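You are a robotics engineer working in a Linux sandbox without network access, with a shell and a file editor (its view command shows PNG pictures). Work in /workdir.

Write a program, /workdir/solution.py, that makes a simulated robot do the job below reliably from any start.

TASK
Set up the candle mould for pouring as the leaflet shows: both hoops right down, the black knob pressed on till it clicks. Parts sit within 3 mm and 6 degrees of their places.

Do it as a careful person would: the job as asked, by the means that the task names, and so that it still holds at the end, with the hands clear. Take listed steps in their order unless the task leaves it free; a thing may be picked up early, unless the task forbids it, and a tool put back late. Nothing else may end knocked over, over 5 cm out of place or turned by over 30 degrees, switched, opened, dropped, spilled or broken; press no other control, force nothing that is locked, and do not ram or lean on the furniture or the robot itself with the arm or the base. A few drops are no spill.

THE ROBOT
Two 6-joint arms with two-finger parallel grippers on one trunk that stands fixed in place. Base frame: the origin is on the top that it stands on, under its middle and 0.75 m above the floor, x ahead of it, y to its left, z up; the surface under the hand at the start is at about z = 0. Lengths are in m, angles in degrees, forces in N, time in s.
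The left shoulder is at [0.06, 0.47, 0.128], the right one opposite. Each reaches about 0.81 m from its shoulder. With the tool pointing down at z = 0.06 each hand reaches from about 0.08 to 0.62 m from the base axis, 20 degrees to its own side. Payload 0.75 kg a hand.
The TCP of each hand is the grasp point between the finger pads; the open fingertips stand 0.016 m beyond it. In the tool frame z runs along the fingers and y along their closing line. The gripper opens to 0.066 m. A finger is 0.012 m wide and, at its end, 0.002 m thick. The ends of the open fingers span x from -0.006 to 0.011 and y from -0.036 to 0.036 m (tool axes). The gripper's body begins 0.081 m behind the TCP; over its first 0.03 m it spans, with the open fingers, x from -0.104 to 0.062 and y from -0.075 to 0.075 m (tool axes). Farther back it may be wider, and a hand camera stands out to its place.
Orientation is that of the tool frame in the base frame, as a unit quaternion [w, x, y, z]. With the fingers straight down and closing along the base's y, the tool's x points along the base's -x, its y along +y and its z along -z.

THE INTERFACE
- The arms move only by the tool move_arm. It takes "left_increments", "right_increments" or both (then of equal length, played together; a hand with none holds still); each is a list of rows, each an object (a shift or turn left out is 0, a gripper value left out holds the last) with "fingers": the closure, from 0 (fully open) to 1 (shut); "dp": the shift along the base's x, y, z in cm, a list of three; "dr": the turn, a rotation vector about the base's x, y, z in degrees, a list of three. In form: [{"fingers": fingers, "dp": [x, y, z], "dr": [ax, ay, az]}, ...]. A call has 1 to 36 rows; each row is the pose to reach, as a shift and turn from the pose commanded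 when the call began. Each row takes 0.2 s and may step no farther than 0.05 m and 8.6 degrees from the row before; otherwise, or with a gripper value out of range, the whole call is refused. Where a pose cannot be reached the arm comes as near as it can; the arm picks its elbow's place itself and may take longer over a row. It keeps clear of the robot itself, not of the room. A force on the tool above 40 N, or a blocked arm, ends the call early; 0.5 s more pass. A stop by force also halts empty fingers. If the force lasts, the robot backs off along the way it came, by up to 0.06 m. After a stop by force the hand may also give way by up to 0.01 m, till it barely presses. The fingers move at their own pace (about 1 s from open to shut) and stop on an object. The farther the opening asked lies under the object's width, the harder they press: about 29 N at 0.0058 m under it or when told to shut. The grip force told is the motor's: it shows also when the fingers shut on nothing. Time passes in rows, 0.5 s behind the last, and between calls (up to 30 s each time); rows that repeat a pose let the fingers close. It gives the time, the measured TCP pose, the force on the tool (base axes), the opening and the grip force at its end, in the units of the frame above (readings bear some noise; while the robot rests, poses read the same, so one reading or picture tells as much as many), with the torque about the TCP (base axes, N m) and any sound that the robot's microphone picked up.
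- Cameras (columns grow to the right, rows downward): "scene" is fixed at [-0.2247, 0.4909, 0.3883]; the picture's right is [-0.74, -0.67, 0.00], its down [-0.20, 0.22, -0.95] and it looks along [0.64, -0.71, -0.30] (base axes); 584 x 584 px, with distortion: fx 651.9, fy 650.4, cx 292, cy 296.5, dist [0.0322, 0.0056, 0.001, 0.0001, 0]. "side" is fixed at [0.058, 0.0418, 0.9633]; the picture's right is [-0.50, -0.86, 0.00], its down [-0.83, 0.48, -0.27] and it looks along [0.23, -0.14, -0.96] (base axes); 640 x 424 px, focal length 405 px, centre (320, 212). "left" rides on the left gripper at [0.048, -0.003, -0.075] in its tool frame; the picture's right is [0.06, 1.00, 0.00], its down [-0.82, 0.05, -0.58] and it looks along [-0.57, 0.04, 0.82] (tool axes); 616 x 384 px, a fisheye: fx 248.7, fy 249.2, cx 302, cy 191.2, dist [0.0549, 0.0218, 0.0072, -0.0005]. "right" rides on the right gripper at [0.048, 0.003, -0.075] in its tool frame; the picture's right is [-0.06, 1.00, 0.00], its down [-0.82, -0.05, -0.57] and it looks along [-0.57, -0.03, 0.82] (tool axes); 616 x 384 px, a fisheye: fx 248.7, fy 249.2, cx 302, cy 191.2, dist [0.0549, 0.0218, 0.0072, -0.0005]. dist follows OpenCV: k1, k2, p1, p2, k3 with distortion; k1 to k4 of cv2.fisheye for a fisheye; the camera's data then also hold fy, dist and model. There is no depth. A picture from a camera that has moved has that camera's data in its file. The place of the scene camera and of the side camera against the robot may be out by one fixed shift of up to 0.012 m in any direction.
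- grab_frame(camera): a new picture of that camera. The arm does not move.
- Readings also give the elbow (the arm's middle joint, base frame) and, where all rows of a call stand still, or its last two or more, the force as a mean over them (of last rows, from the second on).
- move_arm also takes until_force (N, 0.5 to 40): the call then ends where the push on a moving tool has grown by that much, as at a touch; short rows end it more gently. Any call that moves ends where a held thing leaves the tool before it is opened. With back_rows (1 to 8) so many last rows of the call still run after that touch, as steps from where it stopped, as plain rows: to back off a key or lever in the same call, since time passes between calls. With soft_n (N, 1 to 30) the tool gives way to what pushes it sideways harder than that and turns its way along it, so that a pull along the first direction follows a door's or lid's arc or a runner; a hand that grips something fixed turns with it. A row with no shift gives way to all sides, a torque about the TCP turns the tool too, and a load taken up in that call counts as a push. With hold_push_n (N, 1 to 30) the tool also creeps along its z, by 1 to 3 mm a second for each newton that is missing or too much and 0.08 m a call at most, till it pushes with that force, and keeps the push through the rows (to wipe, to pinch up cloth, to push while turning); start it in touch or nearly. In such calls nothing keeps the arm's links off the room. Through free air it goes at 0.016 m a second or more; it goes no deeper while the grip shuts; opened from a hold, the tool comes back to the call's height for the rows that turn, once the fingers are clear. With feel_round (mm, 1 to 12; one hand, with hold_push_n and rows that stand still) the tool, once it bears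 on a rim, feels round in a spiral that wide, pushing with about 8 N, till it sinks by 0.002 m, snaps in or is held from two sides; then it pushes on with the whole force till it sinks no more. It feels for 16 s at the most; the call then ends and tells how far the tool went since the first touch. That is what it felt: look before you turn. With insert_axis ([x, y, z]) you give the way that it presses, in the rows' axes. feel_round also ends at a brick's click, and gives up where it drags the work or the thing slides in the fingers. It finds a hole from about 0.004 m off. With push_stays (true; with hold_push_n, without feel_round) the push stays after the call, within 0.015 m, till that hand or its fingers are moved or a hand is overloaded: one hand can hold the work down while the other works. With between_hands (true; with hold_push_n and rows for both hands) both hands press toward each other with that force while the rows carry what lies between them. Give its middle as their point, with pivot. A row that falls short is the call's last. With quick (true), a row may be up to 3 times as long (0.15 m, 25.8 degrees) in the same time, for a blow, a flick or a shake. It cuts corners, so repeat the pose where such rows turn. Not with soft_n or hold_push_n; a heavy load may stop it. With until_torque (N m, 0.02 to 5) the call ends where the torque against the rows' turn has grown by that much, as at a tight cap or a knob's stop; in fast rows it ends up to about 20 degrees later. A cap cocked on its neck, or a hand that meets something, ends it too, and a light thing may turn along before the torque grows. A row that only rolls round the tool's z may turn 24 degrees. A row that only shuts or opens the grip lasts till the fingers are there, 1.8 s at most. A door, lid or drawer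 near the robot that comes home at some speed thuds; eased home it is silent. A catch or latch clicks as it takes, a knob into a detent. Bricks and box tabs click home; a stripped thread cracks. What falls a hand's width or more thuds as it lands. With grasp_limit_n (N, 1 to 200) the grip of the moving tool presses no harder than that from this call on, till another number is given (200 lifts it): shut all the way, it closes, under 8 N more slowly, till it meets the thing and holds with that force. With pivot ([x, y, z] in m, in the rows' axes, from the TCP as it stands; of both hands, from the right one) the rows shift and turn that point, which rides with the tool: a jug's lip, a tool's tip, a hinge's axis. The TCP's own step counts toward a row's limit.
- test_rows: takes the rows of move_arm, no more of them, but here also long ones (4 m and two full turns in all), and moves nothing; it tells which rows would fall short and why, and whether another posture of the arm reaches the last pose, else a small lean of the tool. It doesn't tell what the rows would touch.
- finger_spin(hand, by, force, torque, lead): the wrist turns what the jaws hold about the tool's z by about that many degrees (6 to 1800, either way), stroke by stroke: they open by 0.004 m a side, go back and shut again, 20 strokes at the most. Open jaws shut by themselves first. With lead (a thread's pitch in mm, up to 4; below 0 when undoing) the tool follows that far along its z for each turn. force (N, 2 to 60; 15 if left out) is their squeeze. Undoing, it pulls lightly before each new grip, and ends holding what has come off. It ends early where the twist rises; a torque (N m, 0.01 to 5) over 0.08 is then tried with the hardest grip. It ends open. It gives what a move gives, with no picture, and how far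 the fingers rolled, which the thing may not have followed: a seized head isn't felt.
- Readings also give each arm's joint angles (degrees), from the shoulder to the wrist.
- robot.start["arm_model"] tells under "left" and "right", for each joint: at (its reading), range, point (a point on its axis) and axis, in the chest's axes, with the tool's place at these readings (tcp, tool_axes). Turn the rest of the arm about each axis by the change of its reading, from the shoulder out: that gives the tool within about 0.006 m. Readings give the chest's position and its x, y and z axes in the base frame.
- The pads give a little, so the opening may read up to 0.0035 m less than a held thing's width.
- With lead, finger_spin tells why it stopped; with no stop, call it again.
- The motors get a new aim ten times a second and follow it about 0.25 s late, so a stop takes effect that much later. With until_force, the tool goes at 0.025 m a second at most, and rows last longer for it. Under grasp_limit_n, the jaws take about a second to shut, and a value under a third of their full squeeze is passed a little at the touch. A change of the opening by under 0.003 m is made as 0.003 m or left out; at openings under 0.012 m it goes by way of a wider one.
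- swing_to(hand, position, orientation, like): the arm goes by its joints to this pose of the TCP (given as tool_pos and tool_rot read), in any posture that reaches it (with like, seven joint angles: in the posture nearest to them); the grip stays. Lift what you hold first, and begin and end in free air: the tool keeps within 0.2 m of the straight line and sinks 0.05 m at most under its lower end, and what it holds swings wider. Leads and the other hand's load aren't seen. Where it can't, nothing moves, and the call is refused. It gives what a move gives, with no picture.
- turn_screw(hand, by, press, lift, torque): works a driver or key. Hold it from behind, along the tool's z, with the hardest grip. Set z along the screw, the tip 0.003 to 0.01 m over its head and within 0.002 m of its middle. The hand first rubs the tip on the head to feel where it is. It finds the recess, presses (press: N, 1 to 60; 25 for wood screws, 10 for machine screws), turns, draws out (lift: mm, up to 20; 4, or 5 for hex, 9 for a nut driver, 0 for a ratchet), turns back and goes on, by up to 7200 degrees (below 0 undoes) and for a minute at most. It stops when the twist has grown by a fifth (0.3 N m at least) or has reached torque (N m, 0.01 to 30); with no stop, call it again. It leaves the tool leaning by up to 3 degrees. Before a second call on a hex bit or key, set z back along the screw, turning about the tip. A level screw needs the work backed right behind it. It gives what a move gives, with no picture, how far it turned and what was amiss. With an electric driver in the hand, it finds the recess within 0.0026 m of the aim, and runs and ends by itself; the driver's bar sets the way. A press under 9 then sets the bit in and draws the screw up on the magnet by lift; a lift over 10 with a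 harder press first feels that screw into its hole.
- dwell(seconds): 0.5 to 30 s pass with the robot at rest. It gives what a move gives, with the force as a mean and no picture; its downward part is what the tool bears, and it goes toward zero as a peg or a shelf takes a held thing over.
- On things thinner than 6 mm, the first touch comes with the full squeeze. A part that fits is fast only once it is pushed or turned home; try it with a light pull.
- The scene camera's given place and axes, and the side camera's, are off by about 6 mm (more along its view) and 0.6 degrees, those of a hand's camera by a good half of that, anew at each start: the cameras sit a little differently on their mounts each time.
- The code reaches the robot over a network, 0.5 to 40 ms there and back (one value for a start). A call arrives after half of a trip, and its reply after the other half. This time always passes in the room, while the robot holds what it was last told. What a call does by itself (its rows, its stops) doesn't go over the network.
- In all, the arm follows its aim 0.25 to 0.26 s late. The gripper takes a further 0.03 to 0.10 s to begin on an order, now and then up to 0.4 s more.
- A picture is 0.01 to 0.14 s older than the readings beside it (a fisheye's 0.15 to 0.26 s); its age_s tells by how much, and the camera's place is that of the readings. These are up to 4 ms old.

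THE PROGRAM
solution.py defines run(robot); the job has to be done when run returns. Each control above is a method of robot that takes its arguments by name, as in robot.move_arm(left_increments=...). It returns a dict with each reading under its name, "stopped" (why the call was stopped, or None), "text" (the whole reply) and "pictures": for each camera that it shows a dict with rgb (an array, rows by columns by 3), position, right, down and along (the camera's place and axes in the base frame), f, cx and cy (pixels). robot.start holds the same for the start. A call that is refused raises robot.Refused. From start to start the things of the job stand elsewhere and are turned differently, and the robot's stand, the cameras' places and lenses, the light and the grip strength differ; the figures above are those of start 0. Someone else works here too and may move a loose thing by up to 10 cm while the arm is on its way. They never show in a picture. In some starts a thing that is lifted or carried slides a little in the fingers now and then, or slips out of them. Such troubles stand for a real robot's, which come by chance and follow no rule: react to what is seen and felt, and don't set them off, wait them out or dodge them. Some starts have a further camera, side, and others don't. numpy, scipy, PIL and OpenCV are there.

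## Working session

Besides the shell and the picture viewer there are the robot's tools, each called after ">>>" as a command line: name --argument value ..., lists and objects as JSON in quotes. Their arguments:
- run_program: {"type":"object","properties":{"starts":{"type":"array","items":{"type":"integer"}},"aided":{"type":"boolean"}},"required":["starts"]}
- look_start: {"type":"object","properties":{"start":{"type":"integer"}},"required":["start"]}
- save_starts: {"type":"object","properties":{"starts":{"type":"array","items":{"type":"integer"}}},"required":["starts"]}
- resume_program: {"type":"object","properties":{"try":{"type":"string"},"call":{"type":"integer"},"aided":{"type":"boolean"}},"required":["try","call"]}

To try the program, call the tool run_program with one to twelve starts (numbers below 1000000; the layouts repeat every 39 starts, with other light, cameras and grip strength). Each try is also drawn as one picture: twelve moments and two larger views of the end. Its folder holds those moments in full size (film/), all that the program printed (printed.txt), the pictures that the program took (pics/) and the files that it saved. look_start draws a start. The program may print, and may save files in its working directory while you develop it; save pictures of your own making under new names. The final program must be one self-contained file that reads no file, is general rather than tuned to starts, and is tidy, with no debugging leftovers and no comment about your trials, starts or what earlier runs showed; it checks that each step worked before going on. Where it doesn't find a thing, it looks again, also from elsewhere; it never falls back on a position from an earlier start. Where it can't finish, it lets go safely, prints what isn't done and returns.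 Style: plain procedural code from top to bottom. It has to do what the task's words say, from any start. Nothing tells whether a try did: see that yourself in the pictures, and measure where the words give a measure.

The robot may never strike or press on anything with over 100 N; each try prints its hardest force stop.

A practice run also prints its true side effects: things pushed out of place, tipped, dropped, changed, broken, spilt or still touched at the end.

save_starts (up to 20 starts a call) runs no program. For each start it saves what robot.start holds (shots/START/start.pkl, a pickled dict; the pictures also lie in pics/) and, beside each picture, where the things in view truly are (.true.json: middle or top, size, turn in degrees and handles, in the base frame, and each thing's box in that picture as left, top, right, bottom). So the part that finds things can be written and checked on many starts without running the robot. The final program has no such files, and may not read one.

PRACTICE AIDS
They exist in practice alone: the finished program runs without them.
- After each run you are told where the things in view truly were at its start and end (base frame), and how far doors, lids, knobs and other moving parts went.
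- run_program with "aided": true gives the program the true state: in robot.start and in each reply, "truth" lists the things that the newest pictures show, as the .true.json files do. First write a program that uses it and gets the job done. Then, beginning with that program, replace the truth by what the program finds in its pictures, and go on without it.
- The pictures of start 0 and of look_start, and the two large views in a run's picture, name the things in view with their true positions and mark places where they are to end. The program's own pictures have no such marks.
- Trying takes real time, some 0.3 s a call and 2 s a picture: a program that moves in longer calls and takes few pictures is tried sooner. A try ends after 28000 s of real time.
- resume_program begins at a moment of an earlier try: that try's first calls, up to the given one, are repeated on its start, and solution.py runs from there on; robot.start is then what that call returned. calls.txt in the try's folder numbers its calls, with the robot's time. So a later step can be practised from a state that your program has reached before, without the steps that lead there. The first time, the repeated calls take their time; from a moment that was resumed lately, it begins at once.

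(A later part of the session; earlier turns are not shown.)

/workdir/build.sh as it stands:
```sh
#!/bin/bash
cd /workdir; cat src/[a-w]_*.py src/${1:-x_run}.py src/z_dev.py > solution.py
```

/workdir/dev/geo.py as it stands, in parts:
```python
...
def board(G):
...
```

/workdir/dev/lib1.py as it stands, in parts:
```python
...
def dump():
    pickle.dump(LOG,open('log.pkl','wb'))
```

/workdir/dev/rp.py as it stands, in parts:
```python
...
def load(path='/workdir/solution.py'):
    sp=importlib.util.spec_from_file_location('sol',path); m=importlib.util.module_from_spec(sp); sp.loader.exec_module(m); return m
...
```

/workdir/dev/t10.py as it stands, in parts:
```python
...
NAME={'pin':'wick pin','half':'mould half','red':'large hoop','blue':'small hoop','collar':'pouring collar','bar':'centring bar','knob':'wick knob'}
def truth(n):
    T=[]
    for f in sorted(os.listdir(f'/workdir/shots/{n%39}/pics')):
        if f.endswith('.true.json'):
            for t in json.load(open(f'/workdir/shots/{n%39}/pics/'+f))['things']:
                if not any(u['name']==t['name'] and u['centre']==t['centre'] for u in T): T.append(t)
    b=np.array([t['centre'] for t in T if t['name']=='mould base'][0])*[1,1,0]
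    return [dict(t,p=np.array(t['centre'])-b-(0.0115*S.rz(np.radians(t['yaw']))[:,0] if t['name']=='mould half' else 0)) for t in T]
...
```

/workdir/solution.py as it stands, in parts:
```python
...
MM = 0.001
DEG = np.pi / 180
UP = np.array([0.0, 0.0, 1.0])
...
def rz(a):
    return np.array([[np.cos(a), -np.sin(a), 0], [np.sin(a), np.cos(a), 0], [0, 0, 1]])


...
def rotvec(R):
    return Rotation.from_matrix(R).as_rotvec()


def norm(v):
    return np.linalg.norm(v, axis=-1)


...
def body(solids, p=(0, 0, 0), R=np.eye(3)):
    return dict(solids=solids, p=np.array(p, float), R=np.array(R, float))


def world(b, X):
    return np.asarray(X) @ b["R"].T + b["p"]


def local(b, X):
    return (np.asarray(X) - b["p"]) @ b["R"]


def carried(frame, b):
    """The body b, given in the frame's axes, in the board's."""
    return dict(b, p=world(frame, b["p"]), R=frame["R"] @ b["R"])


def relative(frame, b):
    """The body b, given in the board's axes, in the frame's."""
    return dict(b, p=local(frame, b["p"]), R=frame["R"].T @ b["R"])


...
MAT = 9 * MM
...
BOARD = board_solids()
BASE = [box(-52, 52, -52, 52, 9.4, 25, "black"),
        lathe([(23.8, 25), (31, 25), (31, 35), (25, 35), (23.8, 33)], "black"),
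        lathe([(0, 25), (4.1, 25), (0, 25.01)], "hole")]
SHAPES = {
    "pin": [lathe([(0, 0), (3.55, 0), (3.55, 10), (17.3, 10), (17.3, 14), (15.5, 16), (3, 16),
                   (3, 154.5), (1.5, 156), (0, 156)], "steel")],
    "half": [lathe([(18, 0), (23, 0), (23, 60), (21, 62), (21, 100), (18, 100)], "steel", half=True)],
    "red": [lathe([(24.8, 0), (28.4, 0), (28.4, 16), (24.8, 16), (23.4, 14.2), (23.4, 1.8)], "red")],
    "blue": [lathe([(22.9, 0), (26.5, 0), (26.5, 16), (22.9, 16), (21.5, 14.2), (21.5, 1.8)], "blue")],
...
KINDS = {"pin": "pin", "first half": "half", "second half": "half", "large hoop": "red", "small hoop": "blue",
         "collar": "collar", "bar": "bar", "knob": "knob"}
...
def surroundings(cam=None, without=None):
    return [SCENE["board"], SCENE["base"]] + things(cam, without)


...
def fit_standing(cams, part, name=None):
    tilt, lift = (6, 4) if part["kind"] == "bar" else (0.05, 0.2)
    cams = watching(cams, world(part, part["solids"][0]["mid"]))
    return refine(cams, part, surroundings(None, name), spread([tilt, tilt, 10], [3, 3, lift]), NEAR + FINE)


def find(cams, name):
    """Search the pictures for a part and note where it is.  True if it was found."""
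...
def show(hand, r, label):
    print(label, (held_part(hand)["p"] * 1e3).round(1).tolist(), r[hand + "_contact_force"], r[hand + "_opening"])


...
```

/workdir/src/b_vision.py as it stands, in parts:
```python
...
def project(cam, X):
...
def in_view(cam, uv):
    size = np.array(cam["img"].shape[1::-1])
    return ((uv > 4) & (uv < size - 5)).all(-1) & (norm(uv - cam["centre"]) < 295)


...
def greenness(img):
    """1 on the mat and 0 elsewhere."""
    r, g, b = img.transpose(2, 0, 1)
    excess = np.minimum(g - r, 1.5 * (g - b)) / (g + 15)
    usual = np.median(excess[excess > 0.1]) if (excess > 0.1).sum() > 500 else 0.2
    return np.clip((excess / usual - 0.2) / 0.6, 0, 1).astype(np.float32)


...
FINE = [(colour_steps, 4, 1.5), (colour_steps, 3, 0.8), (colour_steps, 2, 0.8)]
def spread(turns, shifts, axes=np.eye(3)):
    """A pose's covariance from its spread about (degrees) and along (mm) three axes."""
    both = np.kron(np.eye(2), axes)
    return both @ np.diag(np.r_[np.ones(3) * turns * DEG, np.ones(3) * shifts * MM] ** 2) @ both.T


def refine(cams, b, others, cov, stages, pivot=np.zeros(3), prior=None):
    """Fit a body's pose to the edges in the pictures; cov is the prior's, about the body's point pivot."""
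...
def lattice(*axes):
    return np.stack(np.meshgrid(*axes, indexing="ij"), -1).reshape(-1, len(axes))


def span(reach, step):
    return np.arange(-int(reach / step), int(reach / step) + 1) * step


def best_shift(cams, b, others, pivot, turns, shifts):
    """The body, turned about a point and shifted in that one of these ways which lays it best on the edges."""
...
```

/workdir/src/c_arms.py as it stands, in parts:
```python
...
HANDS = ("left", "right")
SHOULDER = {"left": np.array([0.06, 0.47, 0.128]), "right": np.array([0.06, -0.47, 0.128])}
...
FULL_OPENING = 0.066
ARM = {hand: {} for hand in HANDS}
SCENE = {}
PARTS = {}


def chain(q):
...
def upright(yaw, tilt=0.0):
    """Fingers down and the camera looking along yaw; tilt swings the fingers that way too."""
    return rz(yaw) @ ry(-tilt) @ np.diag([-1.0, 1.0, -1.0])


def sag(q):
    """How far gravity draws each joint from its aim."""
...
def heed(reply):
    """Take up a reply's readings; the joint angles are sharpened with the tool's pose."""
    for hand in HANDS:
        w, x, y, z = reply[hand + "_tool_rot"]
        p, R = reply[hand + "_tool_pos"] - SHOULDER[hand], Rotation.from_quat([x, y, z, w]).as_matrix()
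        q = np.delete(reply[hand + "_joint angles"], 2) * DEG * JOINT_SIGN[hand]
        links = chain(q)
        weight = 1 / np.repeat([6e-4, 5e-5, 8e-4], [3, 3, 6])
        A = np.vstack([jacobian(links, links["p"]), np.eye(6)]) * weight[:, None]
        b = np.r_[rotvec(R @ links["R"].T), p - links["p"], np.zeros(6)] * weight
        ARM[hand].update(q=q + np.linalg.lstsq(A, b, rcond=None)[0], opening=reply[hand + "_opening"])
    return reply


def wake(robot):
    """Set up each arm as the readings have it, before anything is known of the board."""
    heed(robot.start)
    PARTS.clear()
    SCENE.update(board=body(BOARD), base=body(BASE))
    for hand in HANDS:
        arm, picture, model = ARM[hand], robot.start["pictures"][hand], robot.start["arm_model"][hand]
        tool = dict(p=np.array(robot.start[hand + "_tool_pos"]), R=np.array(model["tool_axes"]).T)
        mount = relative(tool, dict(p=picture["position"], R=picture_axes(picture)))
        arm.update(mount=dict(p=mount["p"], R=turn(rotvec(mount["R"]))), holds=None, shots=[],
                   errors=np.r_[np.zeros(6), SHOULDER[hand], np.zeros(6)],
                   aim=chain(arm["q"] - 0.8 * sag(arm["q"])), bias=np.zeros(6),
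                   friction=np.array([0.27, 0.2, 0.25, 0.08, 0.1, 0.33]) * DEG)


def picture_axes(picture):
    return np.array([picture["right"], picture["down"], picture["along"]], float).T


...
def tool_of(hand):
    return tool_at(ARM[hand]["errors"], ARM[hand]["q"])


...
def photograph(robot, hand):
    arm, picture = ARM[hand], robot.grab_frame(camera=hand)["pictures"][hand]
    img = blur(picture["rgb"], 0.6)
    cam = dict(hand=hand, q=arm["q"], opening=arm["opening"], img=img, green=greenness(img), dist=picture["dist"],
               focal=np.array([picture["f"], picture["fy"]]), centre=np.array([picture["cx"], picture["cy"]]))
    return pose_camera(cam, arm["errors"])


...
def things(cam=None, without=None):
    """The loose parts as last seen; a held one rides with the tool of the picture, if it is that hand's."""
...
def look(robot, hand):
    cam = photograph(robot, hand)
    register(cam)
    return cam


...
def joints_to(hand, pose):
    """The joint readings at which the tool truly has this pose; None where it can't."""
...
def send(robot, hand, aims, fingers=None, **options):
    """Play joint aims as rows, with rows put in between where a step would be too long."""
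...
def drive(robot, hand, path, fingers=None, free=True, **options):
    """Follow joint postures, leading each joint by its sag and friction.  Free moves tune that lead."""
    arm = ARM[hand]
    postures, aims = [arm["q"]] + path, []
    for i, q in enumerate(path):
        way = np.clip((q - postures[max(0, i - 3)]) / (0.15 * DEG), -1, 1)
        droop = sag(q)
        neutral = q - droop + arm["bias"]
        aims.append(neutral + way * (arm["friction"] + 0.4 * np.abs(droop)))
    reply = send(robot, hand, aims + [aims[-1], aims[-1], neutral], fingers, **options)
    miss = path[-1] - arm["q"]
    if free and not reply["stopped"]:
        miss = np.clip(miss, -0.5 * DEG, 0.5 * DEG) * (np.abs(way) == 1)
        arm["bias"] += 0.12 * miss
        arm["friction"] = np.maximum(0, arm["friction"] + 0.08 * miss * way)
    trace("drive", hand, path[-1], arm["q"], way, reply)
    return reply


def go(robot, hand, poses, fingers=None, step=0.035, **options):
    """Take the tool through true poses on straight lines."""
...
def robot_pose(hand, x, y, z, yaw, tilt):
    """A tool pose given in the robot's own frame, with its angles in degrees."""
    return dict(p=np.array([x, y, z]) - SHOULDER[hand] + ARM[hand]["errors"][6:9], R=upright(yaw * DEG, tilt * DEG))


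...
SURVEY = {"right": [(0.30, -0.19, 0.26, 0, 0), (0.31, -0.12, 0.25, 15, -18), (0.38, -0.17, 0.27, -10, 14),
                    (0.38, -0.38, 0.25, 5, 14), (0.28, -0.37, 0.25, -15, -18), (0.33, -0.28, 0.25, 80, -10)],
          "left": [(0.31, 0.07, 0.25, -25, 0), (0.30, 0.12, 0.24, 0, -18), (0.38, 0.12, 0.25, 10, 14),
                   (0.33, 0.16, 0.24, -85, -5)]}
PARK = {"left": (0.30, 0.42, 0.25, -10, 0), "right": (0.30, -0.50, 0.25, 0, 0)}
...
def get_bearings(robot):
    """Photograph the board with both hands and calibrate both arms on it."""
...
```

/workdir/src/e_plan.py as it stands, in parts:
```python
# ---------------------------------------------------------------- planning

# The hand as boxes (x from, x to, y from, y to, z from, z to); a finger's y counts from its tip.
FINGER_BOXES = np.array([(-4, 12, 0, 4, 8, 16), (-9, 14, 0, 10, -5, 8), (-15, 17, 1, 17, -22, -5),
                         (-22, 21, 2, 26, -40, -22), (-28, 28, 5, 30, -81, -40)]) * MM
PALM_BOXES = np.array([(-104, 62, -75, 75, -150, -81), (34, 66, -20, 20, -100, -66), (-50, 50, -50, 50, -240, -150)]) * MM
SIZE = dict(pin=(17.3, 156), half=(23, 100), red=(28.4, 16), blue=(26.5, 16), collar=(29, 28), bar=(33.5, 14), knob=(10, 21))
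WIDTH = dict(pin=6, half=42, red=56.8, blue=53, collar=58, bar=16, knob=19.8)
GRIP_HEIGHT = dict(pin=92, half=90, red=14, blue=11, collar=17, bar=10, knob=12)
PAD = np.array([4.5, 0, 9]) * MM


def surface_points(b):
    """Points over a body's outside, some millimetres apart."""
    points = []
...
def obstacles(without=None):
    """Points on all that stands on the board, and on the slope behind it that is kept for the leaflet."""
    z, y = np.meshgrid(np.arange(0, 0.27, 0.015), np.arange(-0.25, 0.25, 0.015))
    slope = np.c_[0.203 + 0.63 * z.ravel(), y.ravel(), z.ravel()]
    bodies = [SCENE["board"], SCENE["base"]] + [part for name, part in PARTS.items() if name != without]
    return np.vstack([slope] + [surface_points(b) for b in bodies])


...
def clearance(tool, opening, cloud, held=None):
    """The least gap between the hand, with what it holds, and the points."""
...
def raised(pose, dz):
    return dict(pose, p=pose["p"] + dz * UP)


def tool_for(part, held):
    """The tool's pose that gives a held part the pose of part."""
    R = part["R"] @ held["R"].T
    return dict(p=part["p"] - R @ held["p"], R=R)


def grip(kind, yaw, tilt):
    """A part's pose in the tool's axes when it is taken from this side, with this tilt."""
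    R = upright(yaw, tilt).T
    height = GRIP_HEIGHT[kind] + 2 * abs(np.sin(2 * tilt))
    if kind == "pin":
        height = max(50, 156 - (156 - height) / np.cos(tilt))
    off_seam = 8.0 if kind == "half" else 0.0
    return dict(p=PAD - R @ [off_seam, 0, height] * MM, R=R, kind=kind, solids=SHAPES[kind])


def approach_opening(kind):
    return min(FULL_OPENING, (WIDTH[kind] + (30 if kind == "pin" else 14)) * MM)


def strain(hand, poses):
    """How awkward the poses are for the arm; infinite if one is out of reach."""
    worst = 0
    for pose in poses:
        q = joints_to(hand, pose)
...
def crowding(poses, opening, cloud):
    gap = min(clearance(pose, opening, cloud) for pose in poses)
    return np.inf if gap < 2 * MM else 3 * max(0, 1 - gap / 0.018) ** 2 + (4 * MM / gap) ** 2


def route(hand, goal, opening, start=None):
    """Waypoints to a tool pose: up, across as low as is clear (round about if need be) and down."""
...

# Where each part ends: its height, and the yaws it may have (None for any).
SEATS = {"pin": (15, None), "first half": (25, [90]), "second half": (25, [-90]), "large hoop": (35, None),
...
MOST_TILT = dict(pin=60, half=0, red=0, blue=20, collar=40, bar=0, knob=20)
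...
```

```bash
cd /workdir && python3 - <<'EOF'
s=open('src/e_plan.py').read()
# grips and plans
a=s.index('def grip(kind'); b=s.index('def approach_opening')
s=s[:a]+'''def grip(kind, yaw, tilt):
    """A part's pose in the tool's axes when it is taken from this side, with this tilt."""
    R = upright(yaw, tilt).T
    height = GRIP_HEIGHT[kind] + 2 * abs(np.sin(2 * tilt))
    if kind == "pin":
        height = max(50, 156 - (156 - height) / np.cos(tilt))
    off_seam = 8.0 if kind == "half" else 0.0
    return dict(p=PAD - R @ [off_seam, 0, height] * MM, R=R, kind=kind, solids=SHAPES[kind], cost=2 * abs(tilt))


def grips(kind):
    """All grips on a kind of part, in groups that differ only by a turn that the part doesn't show."""
    if kind in ("half", "bar"):
        return [[grip(kind, yaw, 0)] for yaw in (0, np.pi)]
    return [[grip(kind, yaw, tilt) for yaw in ALL_ROUND] for tilt in np.arange(0, MOST_TILT[kind] + 1, 10) * DEG]


'''+s[b:]
s=s.replace('''PAD = np.array([4.5, 0, 9]) * MM
''','''MOST_TILT = dict(pin=60, red=0, blue=20, collar=40, knob=20)
PAD = np.array([4.5, 0, 9]) * MM
ALL_ROUND = np.arange(0, 360, 15) * DEG
''')
a=s.index('# Where each part ends')
s=s[:a]+'''def viewpoint(hand, point, back, height, swing=0.0):
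    """A tool pose from which the camera looks at a point from the side of its own arm."""
    away = point[:2] - ARM[hand]["errors"][6:8]
    yaw = np.arctan2(away[1], away[0]) + swing
    for more, tilt in lattice(np.arange(0, 0.4, 0.03), np.array([0, 10, 20]) * DEG):
        pose = dict(p=np.r_[point[:2], height] - rz(yaw)[:, 0] * (back + more), R=upright(yaw, tilt))
        if strain(hand, [pose]) < 1 and clearance(pose, FULL_OPENING, obstacles()) > 0.015:
            return pose
    raise RuntimeError(f"the {hand} hand finds no place to look from")


def standing(kind, spot, yaw=0.0):
    return dict(body(SHAPES[kind], np.r_[spot, MAT], rz(yaw)), kind=kind)


def hover(part, held):
    """The tool's pose straight over its grip on a part, with the fingertips clear of the part's top."""
    tool = tool_for(part, held)
    top = world(part, np.outer([0, SIZE[part["kind"]][1] * MM], UP))[:, 2].max()
    return raised(tool, max(0.045, top + 0.04 - tool["p"][2]))


def handling_cost(hand, part, held, cloud):
    """How awkward it is for a hand to take the part up, or put it down, with this grip."""
    poses = [tool_for(part, held), raised(tool_for(part, held), 0.02), hover(part, held)]
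    cost = strain(hand, poses)
    return cost + crowding(poses, approach_opening(part["kind"]), cloud) if cost < np.inf else cost


def cheapest(options):
    return min(options, key=lambda option: option[0])


def seat_plan(hand, name, held, cloud):
    """The best yaw at which a hand can bring the part it holds to its seat, as (cost, yaw)."""
    seat, options = SEATS[name], []
    cloud = cloud[norm(cloud[:, :2]) > 0.035]
    for yaw in np.array(seat["yaws"]) * DEG if "yaws" in seat else ALL_ROUND:
        poses = [tool_for(dict(p=z * MM * UP, R=rz(yaw)), held) for z in (seat["stages"][-1], seat["clear"])]
        cost = strain(hand, poses)
        options.append((cost + crowding(poses, approach_opening(held["kind"]), cloud) if cost < np.inf else cost, yaw))
    return cheapest(options)


def take_plan(name, part, cloud, hands=HANDS, detour=DETOUR):
    """The best hand and grip for a part, as (cost, hand, grip); one that can't seat it costs a detour."""
    best = (np.inf, None, None)
    for group in grips(part["kind"]):
        for hand in hands:
            if group[0]["cost"] < best[0]:
                cost, held = cheapest((handling_cost(hand, part, held, cloud), held) for held in group)
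                if cost + held["cost"] < best[0]:
                    cost += held["cost"] + min(seat_plan(hand, name, held, cloud)[0], detour)
                    best = cheapest([best, (cost, hand, held)])
    return best


def rest_plan(hand, name, held):
    """Where on the mat a hand should stand its part so that the right hand can take it and seat it."""
    kind, cloud, best = KINDS[name], obstacles(name), (np.inf, None)
    spots = lattice(np.arange(-0.12, 0.16, 0.02), span(0.34, 0.02))
    room = cKDTree(cloud[:, :2]).query(spots)[0] - SIZE[kind][0] * MM
    spots = spots[(room > 0.018) & (np.abs(spots).max(1) > 0.08)]
    reach = np.max([norm(spots - ARM[h]["errors"][6:8]) for h in (hand, "right")], 0)
    for spot in spots[np.argsort(np.abs(reach - 0.4))]:
        options = [(handling_cost(hand, part, held, cloud), part) for part in (standing(kind, spot, yaw) for yaw in ALL_ROUND)]
        for cost, part in sorted(options, key=lambda option: option[0])[:8 if kind in ("half", "bar") else 1]:
            if cost < best[0]:
                best = cheapest([best, (cost + take_plan(name, part, cloud, ["right"], np.inf)[0], part)])
        if best[0] < 1:
            break
    if best[1] is None:
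        raise RuntimeError(f"there is no place to stand the {name}")
    return best[1]
'''
s=s.replace('''# ---------------------------------------------------------------- planning
''','''# ---------------------------------------------------------------- planning

# For each part, heights of its foot in mm: where it is clear of the mould, where it meets the rim that it has
# to pass, the stages that it is lowered by and where it rests; and the yaws that it may have, if it shows one.
SEATS = {"pin": dict(clear=42, rim=25, stages=[21, 12.5], rest=15),
         "first half": dict(clear=47, rim=35, stages=[30, 22.5], rest=25, yaws=[-90]),
         "second half": dict(clear=47, rim=35, stages=[30, 22.5], rest=25, yaws=[90]),
         "large hoop": dict(clear=188, rim=125, stages=[119, 105, 91, 81, 70], rest=35),
         "small hoop": dict(clear=188, rim=125, stages=[119, 107, 95, 83], rest=86.5),
         "collar": dict(clear=188, rim=125, stages=[119, 110], rest=113),
         "bar": dict(clear=186, rim=171, stages=[165, 153, 138], rest=141, yaws=[90, -90]),
         "knob": dict(clear=186, rim=171, stages=[165, 156], rest=157.5)}
DETOUR = 3.0
''')
open('src/e_plan.py','w').write(s)

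s=open('src/c_arms.py').read()
s=s.replace('''    trace("drive", hand, path[-1], arm["q"], way, reply)
    return reply''','''    trace("drive", hand, path[-1], arm["q"], way, reply)
    if reply["stopped"]:
        raise RuntimeError(f"the {hand} arm was stopped: {reply['stopped']}")
    return reply''')
open('src/c_arms.py','w').write(s)
EOF
cat > src/f_do.py <<'EOF'


# ---------------------------------------------------------------- handling

def closure(opening):
    return float(np.clip(1 - opening / FULL_OPENING, 0, 1))


def set_fingers(robot, hand, opening):
    arm = ARM[hand]
    return send(robot, hand, [arm["q"] - sag(arm["q"]) + arm["bias"]] * (4 if opening else 7), closure(opening))


def retire(robot, hand):
    home = robot_pose(hand, *PARK[hand])
    if norm(tool_of(hand)["p"] - home["p"]) > 0.03:
        go(robot, hand, route(hand, home, ARM[hand]["opening"]))


def travel(robot, hand, goal, opening=None):
    """Take a hand to a pose by a clear way, with the other arm out of it."""
    retire(robot, "left" if hand == "right" else "right")
    poses = route(hand, goal, max(opening or 0, ARM[hand]["opening"]))
    go(robot, hand, poses, None if opening is None else closure(opening))


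def settle(robot, hand, goal, point, tolerance, tries=5):
    """Nudge the tool until its point lies, sideways, within tolerance of where the goal pose has it."""
    for attempt in range(tries):
        miss = world(goal, point) - world(tool_of(hand), point)
        if norm(miss[:2]) < tolerance and abs(miss[2]) < 1.5 * MM:
            break
        go(robot, hand, [goal], step=0.004)
    trace("settle", attempt, world(goal, point) - world(tool_of(hand), point))


def view(robot, hand, point, back, height, swing=0.0):
    travel(robot, hand, viewpoint(hand, point, back, height, swing), FULL_OPENING)
    return look(robot, hand)


def held_part(hand):
    return carried(tool_of(hand), ARM[hand]["holds"])


def gripping(hand, kind):
    return -7 < ARM[hand]["opening"] / MM - WIDTH[kind] < 3 and ARM[hand]["opening"] > 2.5 * MM


def check_held(robot, hand):
    """Measure how the part sits in the fingers; it may have slid or swung."""
    cam = look(robot, hand)
    tool, held = cam["tool"], ARM[hand]["holds"]
    part, others = carried(tool, held), surroundings(cam, held["name"])
    turns = lattice([0], span(12, 1.0), [0]) * DEG @ tool["R"].T
    shifts = lattice(span(6, 1.2), [0], span(10, 2.0)) * MM @ tool["R"].T
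    moved = best_shift([cam], part, others, world(tool, PAD), turns, shifts)
    cov = spread([1.5, 3, 2], [2, 0.7, 2], tool["R"])
    same, moved = (refine([cam], guess, others, cov, FINE, local(guess, world(tool, PAD))) for guess in (part, moved))
    part = moved if moved["support"] > 1.08 * same["support"] else same
    trace("held", cam, part, held)
    if not gripping(hand, held["kind"]):
        raise RuntimeError("it is no longer in the fingers")
    ARM[hand]["holds"] = relative(tool, part)
    return cam


def check_base(cam):
    """The base has a little play in its brackets: note where it is now."""
    cov = spread([0.01, 0.01, 0.3], [0.4, 0.4, 0.01])
    base = refine([cam], SCENE["base"], [SCENE["board"]] + things(cam), cov, FINE)
    trace("base", cam, base)
    SCENE["base"] = base


def check_loose(cam, name):
    """Note where a loose part is now, or give it up as lost if it isn't about where it was."""
    was = PARTS[name]
    part = fit_standing([cam], was, name)
    trace("fit", cam, part, was)
    if part["fit"] < 0.22:
        LAST_SEEN[name] = PARTS.pop(name)["p"]
        raise RuntimeError("it isn't where it was")
    PARTS[name] = part if was["kind"] in ("half", "bar") else dict(part, R=was["R"])


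def in_sight(hand, tool, point):
    cam = dict(ARM[hand]["lens"], **carried(tool, ARM[hand]["mount"]))
    return in_view(cam, project(cam, point + 0.02 * np.vstack([np.eye(3), -np.eye(3)]))).all()


def search(robot, name):
    """Look for a part: first round where it was last seen, then all over the board."""
    cams, near = [], LAST_SEEN.get(name)
    if near is not None:
        hand = min(HANDS, key=lambda h: norm(near - ARM[h]["errors"][6:9]) + 0.1 * (h == "left"))
        for back, swing in ((0.06, 0), (0.0, 50 * DEG), (0.0, -50 * DEG)):
            cams.append(view(robot, hand, near, back, 0.24, swing))
            if len(cams) > 1 and find(cams, name):
                return
    for hand in HANDS:
        for pose in SURVEY[hand]:
            travel(robot, hand, robot_pose(hand, *pose), FULL_OPENING)
            cams.append(look(robot, hand))
    if not find(cams, name):
        raise RuntimeError("it is nowhere to be seen")


def take(robot, name):
    kind = KINDS[name]
    cost, hand, held = take_plan(name, PARTS[name], obstacles(name))
    trace("take", name, cost, hand, held)
    if hand is None:
        raise RuntimeError("neither hand can get at it")
    if in_sight(hand, hover(PARTS[name], held), PARTS[name]["p"]):
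        travel(robot, hand, hover(PARTS[name], held), approach_opening(kind))
        check_loose(look(robot, hand), name)
    else:
        check_loose(view(robot, hand, PARTS[name]["p"], 0.05, 0.2), name)
        travel(robot, hand, hover(PARTS[name], held), approach_opening(kind))
    go(robot, hand, [hover(PARTS[name], held), tool_for(PARTS[name], held)], step=0.012)
    check_loose(look(robot, hand), name)
    settle(robot, hand, tool_for(PARTS[name], held), PAD, 1.0 * MM, 3)
    set_fingers(robot, hand, 0)
    trace("shut", hand, ARM[hand]["opening"])
    if not gripping(hand, kind):
        raise RuntimeError("the fingers missed it")
    LAST_SEEN[name] = PARTS[name]["p"]
    ARM[hand]["holds"] = relative(tool_of(hand), PARTS.pop(name))
    go(robot, hand, [raised(tool_of(hand), 0.02)], step=0.012)


def let_go(robot, hand):
    """Open the fingers and draw them straight up, clear of the part and of what it is on."""
    part = held_part(hand)
    set_fingers(robot, hand, approach_opening(part["kind"]))
    PARTS[part["name"]], ARM[hand]["holds"] = part, None
    withdraw(robot, hand)


def withdraw(robot, hand):
    tool, cloud = tool_of(hand), obstacles()
    top = cloud[norm(cloud[:, :2] - tool["p"][:2]) < 0.05, 2].max(initial=MAT)
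    if top + 0.035 > tool["p"][2]:
        go(robot, hand, [raised(tool, top + 0.04 - tool["p"][2])], step=0.012)


def put_down(robot, hand, name):
    """Stand the held part on the mat, where the right hand can take it well."""
    arm = ARM[hand]
    place = rest_plan(hand, name, arm["holds"])
    travel(robot, hand, raised(tool_for(place, arm["holds"]), 0.02))
    check_held(robot, hand)
    settle(robot, hand, raised(tool_for(place, arm["holds"]), 0.005), arm["holds"]["p"], 2 * MM, 2)
    go(robot, hand, [raised(tool_for(place, arm["holds"]), -0.002)], step=0.004, free=False)
    trace("foot", "put", held_part(hand))
    let_go(robot, hand)
    PARTS[name] = dict(PARTS[name], p=np.r_[PARTS[name]["p"][:2], MAT], R=place["R"])


def over_base(hand, z, yaw, aside=0.0):
    """The tool's pose that stands the held part over the base, its foot z mm high and aside mm off the axis."""
    p = SCENE["base"]["p"] * [1, 1, 0] + rz(yaw) @ [aside, 0, z] * MM
    return tool_for(dict(p=p, R=rz(yaw)), ARM[hand]["holds"])


def lower(robot, hand, name, yaw, aside):
    """Lower the held part by its stages.  False if it comes to rest too high."""
    seat = SEATS[name]
    for z in seat["stages"]:
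        go(robot, hand, [over_base(hand, z, yaw, aside)], step=0.004, free=False)
        trace("foot", z, held_part(hand))
        if held_part(hand)["p"][2] / MM > max(z + (2.3 if name == "pin" else 3.3), seat["rest"] + 3.5):
            return False
    return True


def press_home(robot, hand, yaw):
    """Press the knob harder and harder until it clicks."""
    for z in (152, 148, 143, 137, 130):
        reply = go(robot, hand, [over_base(hand, z, yaw)], step=0.003, free=False)
        trace("foot", z, held_part(hand))
        if "snap" in SCENE["heard"] or "click" in SCENE["heard"]:
            return True
    return False


def seat_part(robot, hand, name, yaw):
    """Bring the held part over the mould, line it up by sight and lower it; lift it and try again if it sticks."""
    seat, half = SEATS[name], KINDS[name] == "half"
    aside = 0.5 if half else 0.0
    travel(robot, hand, over_base(hand, seat["clear"], yaw, 55 if half else 0))
    check_base(check_held(robot, hand))
    if half or seat["clear"] - seat["rim"] > 30:
        go(robot, hand, [over_base(hand, seat["clear"], yaw, 55 if half else 0),
                         over_base(hand, seat["rim"] + 9, yaw, 8 if half else 0)], step=0.01)
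        check_base(check_held(robot, hand))
    for _ in range(12):
        settle(robot, hand, over_base(hand, seat["rim"] + 2.5, yaw, aside), ARM[hand]["holds"]["p"], 0.5 * MM, 6)
        SCENE["heard"] = ""
        if lower(robot, hand, name, yaw, aside) and (name != "knob" or press_home(robot, hand, yaw)):
            let_go(robot, hand)
            return
        go(robot, hand, [over_base(hand, seat["rim"] + 7, yaw, 3 * aside)], step=0.006, free=False)
        check_base(check_held(robot, hand))
    raise RuntimeError("it won't go down")


def judge(robot, hand, name, yaw):
    """Look at the mould from the side and note where the part has come to rest.  True if that is its place."""
    seat = SEATS[name]
    place = dict(PARTS[name], p=SCENE["base"]["p"] * [1, 1, 0] + seat["rest"] * MM * UP, R=rz(yaw))
    PARTS[name] = place
    cam = view(robot, hand, place["p"], 0.09, 0.16 if seat["rest"] < 100 else 0.21)
    others = surroundings(cam, name)
    part = best_shift([cam], place, others, place["p"], np.zeros((1, 3)), np.outer(np.arange(-2, 45), UP) * MM)
    part = refine([cam], part, others, spread([2, 2, 4], [0.6, 0.6, 3]), FINE)
    trace("judge", cam, part, place)
    return True


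def recover(robot):
    """After a mishap: forget a part that has left the fingers, and draw an empty hand up."""
    for hand, arm in ARM.items():
        if arm["holds"]:
            heed(robot.dwell(seconds=1.0))
            if not gripping(hand, arm["holds"]["kind"]):
                LAST_SEEN[arm["holds"]["name"]], arm["holds"] = held_part(hand)["p"] * [1, 1, 0], None
        if not arm["holds"] and tool_of(hand)["p"][2] < 0.2:
            set_fingers(robot, hand, min(FULL_OPENING, max(arm["opening"] + 0.01, 0.03)))
            withdraw(robot, hand)


def install(robot, name):
    """Get one part into its place, whatever state it is in."""
    for _ in range(14):
        hand = next((hand for hand in HANDS if ARM[hand]["holds"]), None)
        trace("mark", name)
        try:
            if hand:
                cost, yaw = seat_plan(hand, name, ARM[hand]["holds"], obstacles(name))
                if cost > DETOUR:
                    put_down(robot, hand, name)
                else:
                    seat_part(robot, hand, name, yaw)
                    if judge(robot, hand, name, yaw):
                        return True
            elif name in PARTS:
                take(robot, name)
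            else:
                search(robot, name)
        except RuntimeError as trouble:
            print(f"{name}: {trouble}")
            trace("trouble", name)
            recover(robot)
    return False
EOF
cat > src/x_run.py <<'EOF'


def run(robot):
    wake(robot)
    cams = get_bearings(robot)
    for name in reversed(KINDS):
        find(cams, name)
    for name in KINDS:
        if not install(robot, name):
            print("Not done:", name)
            break
    for hand in HANDS:
        retire(robot, hand)
EOF
python3 - <<'EOF'
s=open('/workdir/src/c_arms.py').read()
s=s.replace("PARTS = {}\n","PARTS = {}\nLAST_SEEN = {}\n")
s=s.replace("    PARTS.clear()\n    SCENE.update(board=body(BOARD), base=body(BASE))","    PARTS.clear()\n    LAST_SEEN.clear()\n    SCENE.update(board=body(BOARD), base=body(BASE), heard=\"\")")
s=s.replace('''        ARM[hand].update(q=q + np.linalg.lstsq(A, b, rcond=None)[0], opening=reply[hand + "_opening"])
''','''        ARM[hand].update(q=q + np.linalg.lstsq(A, b, rcond=None)[0], opening=reply[hand + "_opening"])
    SCENE["heard"] += reply["text"].partition("heard:")[2].split("\\n")[0]
''')
s=s.replace('''    heed(robot.start)
    PARTS.clear()''','''    PARTS.clear()''').replace('''heard="")
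''','''heard="")
    heed(robot.start)
''')
s=s.replace('''holds=None, shots=[],
''','''holds=None, shots=[], lens=lens_of(picture),
''')
s=s.replace('''def picture_axes(picture):''','''def lens_of(picture):
    return dict(focal=np.array([picture["f"], picture["fy"]]), centre=np.array([picture["cx"], picture["cy"]]),
                dist=picture["dist"], size=np.array(picture["rgb"].shape[1::-1]))


def picture_axes(picture):''')
s=s.replace('''    cam = dict(hand=hand, q=arm["q"], opening=arm["opening"], img=img, green=greenness(img), dist=picture["dist"],
               focal=np.array([picture["f"], picture["fy"]]), centre=np.array([picture["cx"], picture["cy"]]))
''','''    cam = dict(lens_of(picture), hand=hand, q=arm["q"], opening=arm["opening"], img=img, green=greenness(img))
''')
open('/workdir/src/c_arms.py','w').write(s)
s=open('/workdir/src/b_vision.py').read()
s=s.replace('''    size = np.array(cam["img"].shape[1::-1])
    return ((uv > 4) & (uv < size - 5))''','''    return ((uv > 4) & (uv < cam["size"] - 5))''')
open('/workdir/src/b_vision.py','w').write(s)
EOF
cat > src/z_dev.py <<'EOF'
# ======== development harness (not part of the final program)
import pickle as _pk, os as _os, time as _time, copy as _copy, builtins as _bi
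_LOG=[]; _HOOK=[]; _OUT=[]
_REPLAY=_os.environ.get('REPLAY')
def _note(*a):
    t=' '.join(str(x) for x in a); _OUT.append(t)
    if _REPLAY: _bi.print(t)
def print(*a):
    _note('!!',*a)
    if not _REPLAY: _bi.print('[%d]'%(len(_LOG)-1),*a)
def trace(tag,*a):
    for h in _HOOK: h(tag,*a)
class _Rec:
    def __init__(s,robot): s._r=robot; s.start=robot.start; s.Refused=robot.Refused; _LOG.append(('start',{},robot.start))
    def __getattr__(s,n):
        f=getattr(s._r,n)
        def call(**k):
            r=f(**k); _LOG.append((n,k,r))
            ex=[l for l in r['text'].split('\n') if not l.startswith(('t:','left_','right_','chest','left joints','right joints'))]
            if n!='grab_frame' and (ex or r['stopped']): _note('  call',len(_LOG)-1,r['stopped'],ex)
            return r
        return call
_run=run
def run(robot):
    t0=_time.process_time()
    try: _run(_Rec(robot))
    except Exception:
        import traceback; traceback.print_exc(); _note(traceback.format_exc())
    finally:
        _note('cpu %.0f s, calls %d, pictures %d'%(_time.process_time()-t0,len(_LOG)-1,_npic()))
        if not _REPLAY: _pk.dump(_LOG,open('log.pkl','wb')); open('notes.txt','w').write('\n'.join(_OUT)+'\n')
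def _say(tag,*a):
    f=lambda v,k=1e3: '('+' '.join('%.1f'%(x*k) for x in v)+')'
    if tag=='settle': _note('  settle',a[0],f(a[1]))
    if tag=='register' and (a[1]['fit']<0.45 or a[2]<6 and norm(relative(a[1],a[0])['p']-a[0]['p'])>0.003): _note('  register pic%d %.2f/%.0f'%(_npic(),a[1]['fit'],a[1]['support']),f(relative(a[1],a[0])['p']-a[0]['p']))
    if tag in('fit','judge'): _note('  %s pic%d %s %.2f/%.0f'%(tag,_npic(),a[1].get('name'),a[1]['fit'],a[1]['support']),f(a[1]['p']),'moved',f(a[1]['p']-a[2]['p']),f(rotvec(a[1]['R']@a[2]['R'].T),1/DEG))
    if tag=='held':
        h=relative(a[0]['tool'],a[1]); _note('  held pic%d %s %.2f/%.0f'%(_npic(),a[1]['name'],a[1]['fit'],a[1]['support']),'at',f(a[1]['p']),'change',f(h['p']-a[2]['p']),f(rotvec(h['R']@a[2]['R'].T),1/DEG))
    if tag=='base' and norm(a[1]['p']-SCENE['base']['p'])>0.0007: _note('  base %.2f/%.0f'%(a[1]['fit'],a[1]['support']),f(a[1]['p']))
    if tag=='take': _note('  take',a[0],'%.2f'%a[1],a[2],a[3] and 'tilt %.0f'%(np.arccos(-a[3]['R'][2,2])/DEG),f(PARTS[a[0]]['p']))
    if tag=='shut': _note('  shut %.1f'%(a[1]*1e3))
    if tag=='foot': _note('  foot',a[0],f(a[1]['p']),_LOG[-1][2]['left_contact_force' if ARM['left']['holds'] else 'right_contact_force'])
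    if tag=='mark':
        _note('== %s (call %d, pic %d)'%(a[0],len(_LOG)-1,_npic()))
        if not _REPLAY: _pk.dump((ARM,SCENE,PARTS,LAST_SEEN),open('mark_%d.pkl'%(len(_LOG)-1),'wb'))
def _npic(): return sum(n=='grab_frame' for n,k,r in _LOG)
def _resume(robot,path):
    a,s,p,l=_pk.load(open('/workdir/runs/'+path,'rb')); ARM.update(a); SCENE.update(s); PARTS.update(p); LAST_SEEN.update(l)
_HOOK.append(_say)
EOF
./build.sh; cat dev/t10.py | head -30; python3 -c "import ast;ast.parse(open('solution.py').read())"
```

```text
from rp import *
import json,time
S=load(); ims=[]
NAME={'pin':'wick pin','half':'mould half','red':'large hoop','blue':'small hoop','collar':'pouring collar','bar':'centring bar','knob':'wick knob'}
def truth(n):
    T=[]
    for f in sorted(os.listdir(f'/workdir/shots/{n%39}/pics')):
        if f.endswith('.true.json'):
            for t in json.load(open(f'/workdir/shots/{n%39}/pics/'+f))['things']:
                if not any(u['name']==t['name'] and u['centre']==t['centre'] for u in T): T.append(t)
    b=np.array([t['centre'] for t in T if t['name']=='mould base'][0])*[1,1,0]
    return [dict(t,p=np.array(t['centre'])-b-(0.0115*S.rz(np.radians(t['yaw']))[:,0] if t['name']=='mould half' else 0)) for t in T]
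if __name__=='__main__':
  for run in sys.argv[1:]:
    F=Fake(run); S.wake(F); cams=S.get_bearings(F); T=truth(int(run.split('start')[1]))
    m=cams[0]['img'][cams[0]['green']>.9]; print(run,np.median(m,0),np.median(m,0)/np.median(m,0).mean())
    S._HOOK[:]=[lambda tag,*a: ims.append((np.clip(a[1],0,1)*255).astype(np.uint8)[::-1,::-1]) if tag=='plan' and run==sys.argv[1] else 0]
    for kind in NAME:
        out=''
        for sc,b in S.candidates(cams,kind,4 if kind=='half' else 3):
            f=S.fit_standing(cams,b); t=min((t for t in T if t['name']==NAME[kind]),key=lambda t:S.norm(t['p'][:2]-f['p'][:2]))
            d=(f['p']-t['p'])[:2]*1e3
            out+=f" | {sc:.2f} fit {f['fit']:.2f}/{f['support']:.0f} "+(f"{d[0]:.1f},{d[1]:.1f}" if S.norm(d)<15 else 'FALSE')+(f" yaw {(np.degrees(np.arctan2(f['R'][1,0],f['R'][0,0]))-t['yaw']+90)%180-90:.1f}" if kind in('half','bar') and S.norm(d)<15 else '')
        print(f'{kind:7}',out)
  tile(ims,3)
```

```bash
cd /workdir/dev && cat > plan39.py <<'EOF'
from rp import *
import json,time
from multiprocessing import Pool
S=load(); S._HOOK[:]=[]
from t10 import truth,NAME
def setup(n):
    st=pickle.load(open(f'/workdir/shots/{n}/start.pkl','rb'))
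    class R: start=st
    S.wake(R); T=truth(n); b=[np.array(t['centre']) for t in T if t['name']=='mould base'][0]*[1,1,0]
    for h in S.HANDS: S.ARM[h]['errors'][6:9]=S.SHOULDER[h]-b
    hs=[t for t in T if t['name']=='mould half']
    for name,kind in S.KINDS.items():
        t=hs.pop() if kind=='half' and hs else next((t for t in T if t['name']==NAME[kind] and kind!='half'),None)
        if t is None: print(n,'no',name); continue
        if kind=='pin' and t['p'][2]<0.07: continue
        S.PARTS[name]=dict(S.standing(kind,t['p'][:2],np.radians(t['yaw'])),name=name)
    for h in S.HANDS: move(h,S.robot_pose(h,*S.PARK[h]))
def move(h,pose): S.ARM[h]['q']=S.joints_to(h,pose)
def trav(h,goal,op):
    o='left' if h=='right' else 'right'; home=S.robot_pose(o,*S.PARK[o])
    if S.norm(S.tool_of(o)['p']-home['p'])>.03: S.route(o,home,.066); move(o,home)
    r=S.route(h,goal,op); move(h,goal); return max(p['p'][2] for p in r)
def one(n):
    setup(n); out=f'{n:2}'; t0=time.time()
    for name,kind in S.KINDS.items():
        out+=' |'
        if name in S.PARTS:
          try:
            for k in range(4):
                cost,h,held=S.take_plan(name,S.PARTS[name],S.obstacles(name))
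                if h is None: out+=' NONE'; break
                tilt=np.degrees(np.arccos(-held['R'][2,2])); out+=f' {h[0].upper()}'+(f'{tilt:.0f}' if tilt>1 else '')+(f'({cost%3:.1f})' if cost%3>.7 or cost>6 else '')
                hv=S.hover(S.PARTS[name],held)
                if not S.in_sight(h,hv,S.PARTS[name]['p']): out+='v'; trav(h,S.viewpoint(h,S.PARTS[name]['p'],.05,.2),.066)
                trav(h,hv,S.approach_opening(kind)); move(h,S.raised(S.tool_for(S.PARTS.pop(name),held),.02)); S.ARM[h]['holds']=held=dict(held,name=name)
                c,yaw=S.seat_plan(h,name,held,S.obstacles(name))
                if c<=S.DETOUR:
                    trav(h,S.over_base(h,S.SEATS[name]['clear'],yaw,55 if kind=='half' else 0),S.WIDTH[kind]*1e-3); S.ARM[h]['holds']=None
                    pose=S.tool_for(dict(p=S.UP*.2,R=S.rz(yaw)),held); move(h,dict(pose,p=np.r_[pose['p'][:2],.21])); break
                pl=S.rest_plan(h,name,held); trav(h,S.raised(S.tool_for(pl,held),.02),S.WIDTH[kind]*1e-3); S.ARM[h]['holds']=None; S.PARTS[name]=dict(pl,name=name); move(h,S.hover(pl,held))
          except Exception as e:
            out+=' ERR '+str(e)[:40]; S.ARM[h]['holds']=None; move(h,S.robot_pose(h,*S.PARK[h]))
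        else: out+=' -'
        se=S.SEATS[name]; S.PARTS[name]=dict(S.body(S.SHAPES[kind],S.UP*se['rest']*1e-3,S.rz(np.radians(se.get('yaws',[0])[0]))),kind=kind,name=name)
    return out+' %.0fs'%(time.time()-t0)
if __name__=='__main__':
    with Pool(4) as p:
        for o in p.imap(one,[int(a) for a in sys.argv[1:]] or range(39)): print(o)
EOF
nproc; OMP_NUM_THREADS=1 python3 plan39.py
```

```text
2
 0 | R10 | L R ERR the right hand finds no clear way | R ERR the right hand finds no clear way | R | R | R | R | L R ERR the right hand finds no clear way 2s
 1 | R20(1.1)v | R | L R | R | R | R | R | R20(0.9) ERR the right hand finds no clear way 2s
 2 | R | R | R | R | R | R | R | L ERR the left hand finds no clear way 1s
 3 | R | R(1.7) ERR the right hand finds no clear way | R | R | R | R10 ERR the right hand finds no clear way | R | L R 2s
 4 | R | L R ERR the left hand finds no clear way | R ERR the left hand finds no clear way | R ERR the left hand finds no clear way | R ERR the left hand finds no clear way | R ERR the left hand finds no clear way | R ERR the left hand finds no clear way | L R ERR the right hand finds no clear way 5s
 5 | R30(1.1)v ERR the right hand finds no clear way | L R | L R ERR the right hand finds no clear way | R | R | R | R | L R ERR the right hand finds no clear way 2s
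 6 | L40(1.5)v ERR the left hand finds no clear way | R | L R ERR the right hand finds no clear way | R | R | R | R | L R ERR the right hand finds no clear way 2s
 7 | L30(1.5)v | R ERR unsupported operand type(s) for +: 'None | R ERR unsupported operand type(s) for +: 'None | R ERR unsupported operand type(s) for +: 'None | R ERR unsupported operand type(s) for +: 'None | R ERR unsupported operand type(s) for +: 'None | R ERR unsupported operand type(s) for +: 'None | L ERR unsupported operand type(s) for +: 'None 1s
 8 | L30(1.5)v | L ERR unsupported operand type(s) for +: 'None | R | R | R | R20(0.8) ERR the right hand finds no clear way | R | L R ERR the right hand finds no clear way 1s
 9 | R30(1.1)v ERR the right hand finds no clear way | L R | R | R | R | R | R(1.9) | L R 2s
10 | L30(1.5)v | R ERR unsupported operand type(s) for +: 'None | L ERR unsupported operand type(s) for +: 'None | R | R | R | R | L R ERR the right hand finds no clear way 2s
11 | R30(1.1)v | L R ERR the right hand finds no clear way | R ERR the right hand finds no clear way | R | R | R ERR the right hand finds no clear way | R | L R ERR the right hand finds no clear way 2s
12 | R20(0.7)v ERR the right hand finds no clear way | R | L R | R | R | R | R | L R ERR the right hand finds no clear way 2s
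13 | L30(1.5)v ERR the left hand finds no clear way | R(0.7) | R | R | R | R ERR the right hand finds no clear way | R | L R ERR the right hand finds no clear way 2s
14 | - | R | L R | R | R | R | R | L R ERR the right hand finds no clear way 2s
15 | R10 | L R | R | R | R | R | R | L R 2s
16 | R | L R | R | R | R | R | R(1.7) | L R ERR the right hand finds no clear way 3s
17 | R30(1.1)v ERR the right hand finds no clear way | L R | R | R | R | R | R | L10 ERR the left hand finds no clear way 2s
18 | L30(1.1)v | L R ERR the left hand finds no clear way | R ERR the left hand finds no clear way | R ERR the left hand finds no clear way | R ERR the left hand finds no clear way | R30(1.2) ERR the left hand finds no clear way | R ERR the left hand finds no clear way | L R 3s
19 | R20(0.7)v ERR the right hand finds no clear way | R ERR the right hand finds no clear way | L R ERR the right hand finds no clear way | R | R | R20(1.0) ERR the right hand finds no clear way | R | L R ERR the right hand finds no clear way 2s
20 | R | R | L R | R | R | R | R | L R ERR the right hand finds no clear way 2s
21 | L30(1.5)v ERR the left hand finds no clear way | L R | R | R | R | R | R | L R ERR the right hand finds no clear way 2s
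22 | - | R(1.0) ERR the right hand finds no clear way | R | R | R | R ERR the right hand finds no clear way | R | L R ERR the right hand finds no clear way 1s
23 | R | L R ERR the left hand finds no clear way | R ERR the left hand finds no clear way | R ERR the left hand finds no clear way | R ERR the left hand finds no clear way | R40(1.9) ERR the left hand finds no clear way | R ERR the left hand finds no clear way | L R ERR the right hand finds no clear way 2s
24 | L30(1.5)v | L ERR unsupported operand type(s) for +: 'None | R | R | R | R40(1.9) ERR the right hand finds no clear way | R | L R ERR the right hand finds no clear way 2s
25 | R10 | R | R | R | R | R | R(1.0) | L R 2s
26 | L40(1.9)v ERR the left hand finds no clear way | R ERR the right hand finds no clear way | R | R | R | R | R | L R ERR the right hand finds no clear way 1s
27 | R10 | L R ERR the right hand finds no clear way | R | R | R | R10 ERR the right hand finds no clear way | R | L ERR the left hand finds no clear way 1s
28 | R20(0.7)v ERR the right hand finds no clear way | R(1.4) ERR the right hand finds no clear way | L R ERR the right hand finds no clear way | R | R | R | R | L R ERR the right hand finds no clear way 2s
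29 | R30(1.1)v | L R | R | R | R | R30(1.4) ERR the right hand finds no clear way | R | L ERR the left hand finds no clear way 2s
30 | R20(0.7)v ERR the right hand finds no clear way | L R | L R | R | R | R | R | L R ERR the right hand finds no clear way 2s
31 | R10 | R | R | R | R | R | R | L R 2s
32 | - | L R | R | R | R | R | R | L ERR the left hand finds no clear way 1s
33 | R10 | R(1.1) ERR the right hand finds no clear way | R ERR the right hand finds no clear way | R | R | R | R | L ERR the left hand finds no clear way 1s
34 | R20(0.7)v | L R | R | R | R | R40(1.9) ERR the right hand finds no clear way | R | L R ERR the right hand finds no clear way 2s
35 | R30(1.1)v | R | L R | R | R | R ERR the right hand finds no clear way | R | L R ERR the right hand finds no clear way 2smultiprocessing.pool.RemoteTraceback: 
"""
Traceback (most recent call last):
  File "/workdir/dev/plan39.py", line 24, in one
    setup(n); out=f'{n:2}'; t0=time.time()
    ~~~~~^^^
  File "/workdir/dev/plan39.py", line 9, in setup
    S.wake(R); T=truth(n); b=[np.array(t['centre']) for t in T if t['name']=='mould base'][0]*[1,1,0]
                 ~~~~~^^^
  File "/workdir/dev/t10.py", line 11, in truth
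    b=np.array([t['centre'] for t in T if t['name']=='mould base'][0])*[1,1,0]
               ~~~~~~~~~~~~~~~~~~~~~~~~~~~~~~~~~~~~~~~~~~~~~~~~~~~^^^
IndexError: list index out of range
"""

The above exception was the direct cause of the following exception:

Traceback (most recent call last):
  File "/workdir/dev/plan39.py", line 48, in <module>
    for o in p.imap(one,[int(a) for a in sys.argv[1:]] or range(39)): print(o)
             ~~~~~~^^^^^^^^^^^^^^^^^^^^^^^^^^^^^^^^^^^^^^^^^^^^^^^^^
IndexError: list index out of range
```

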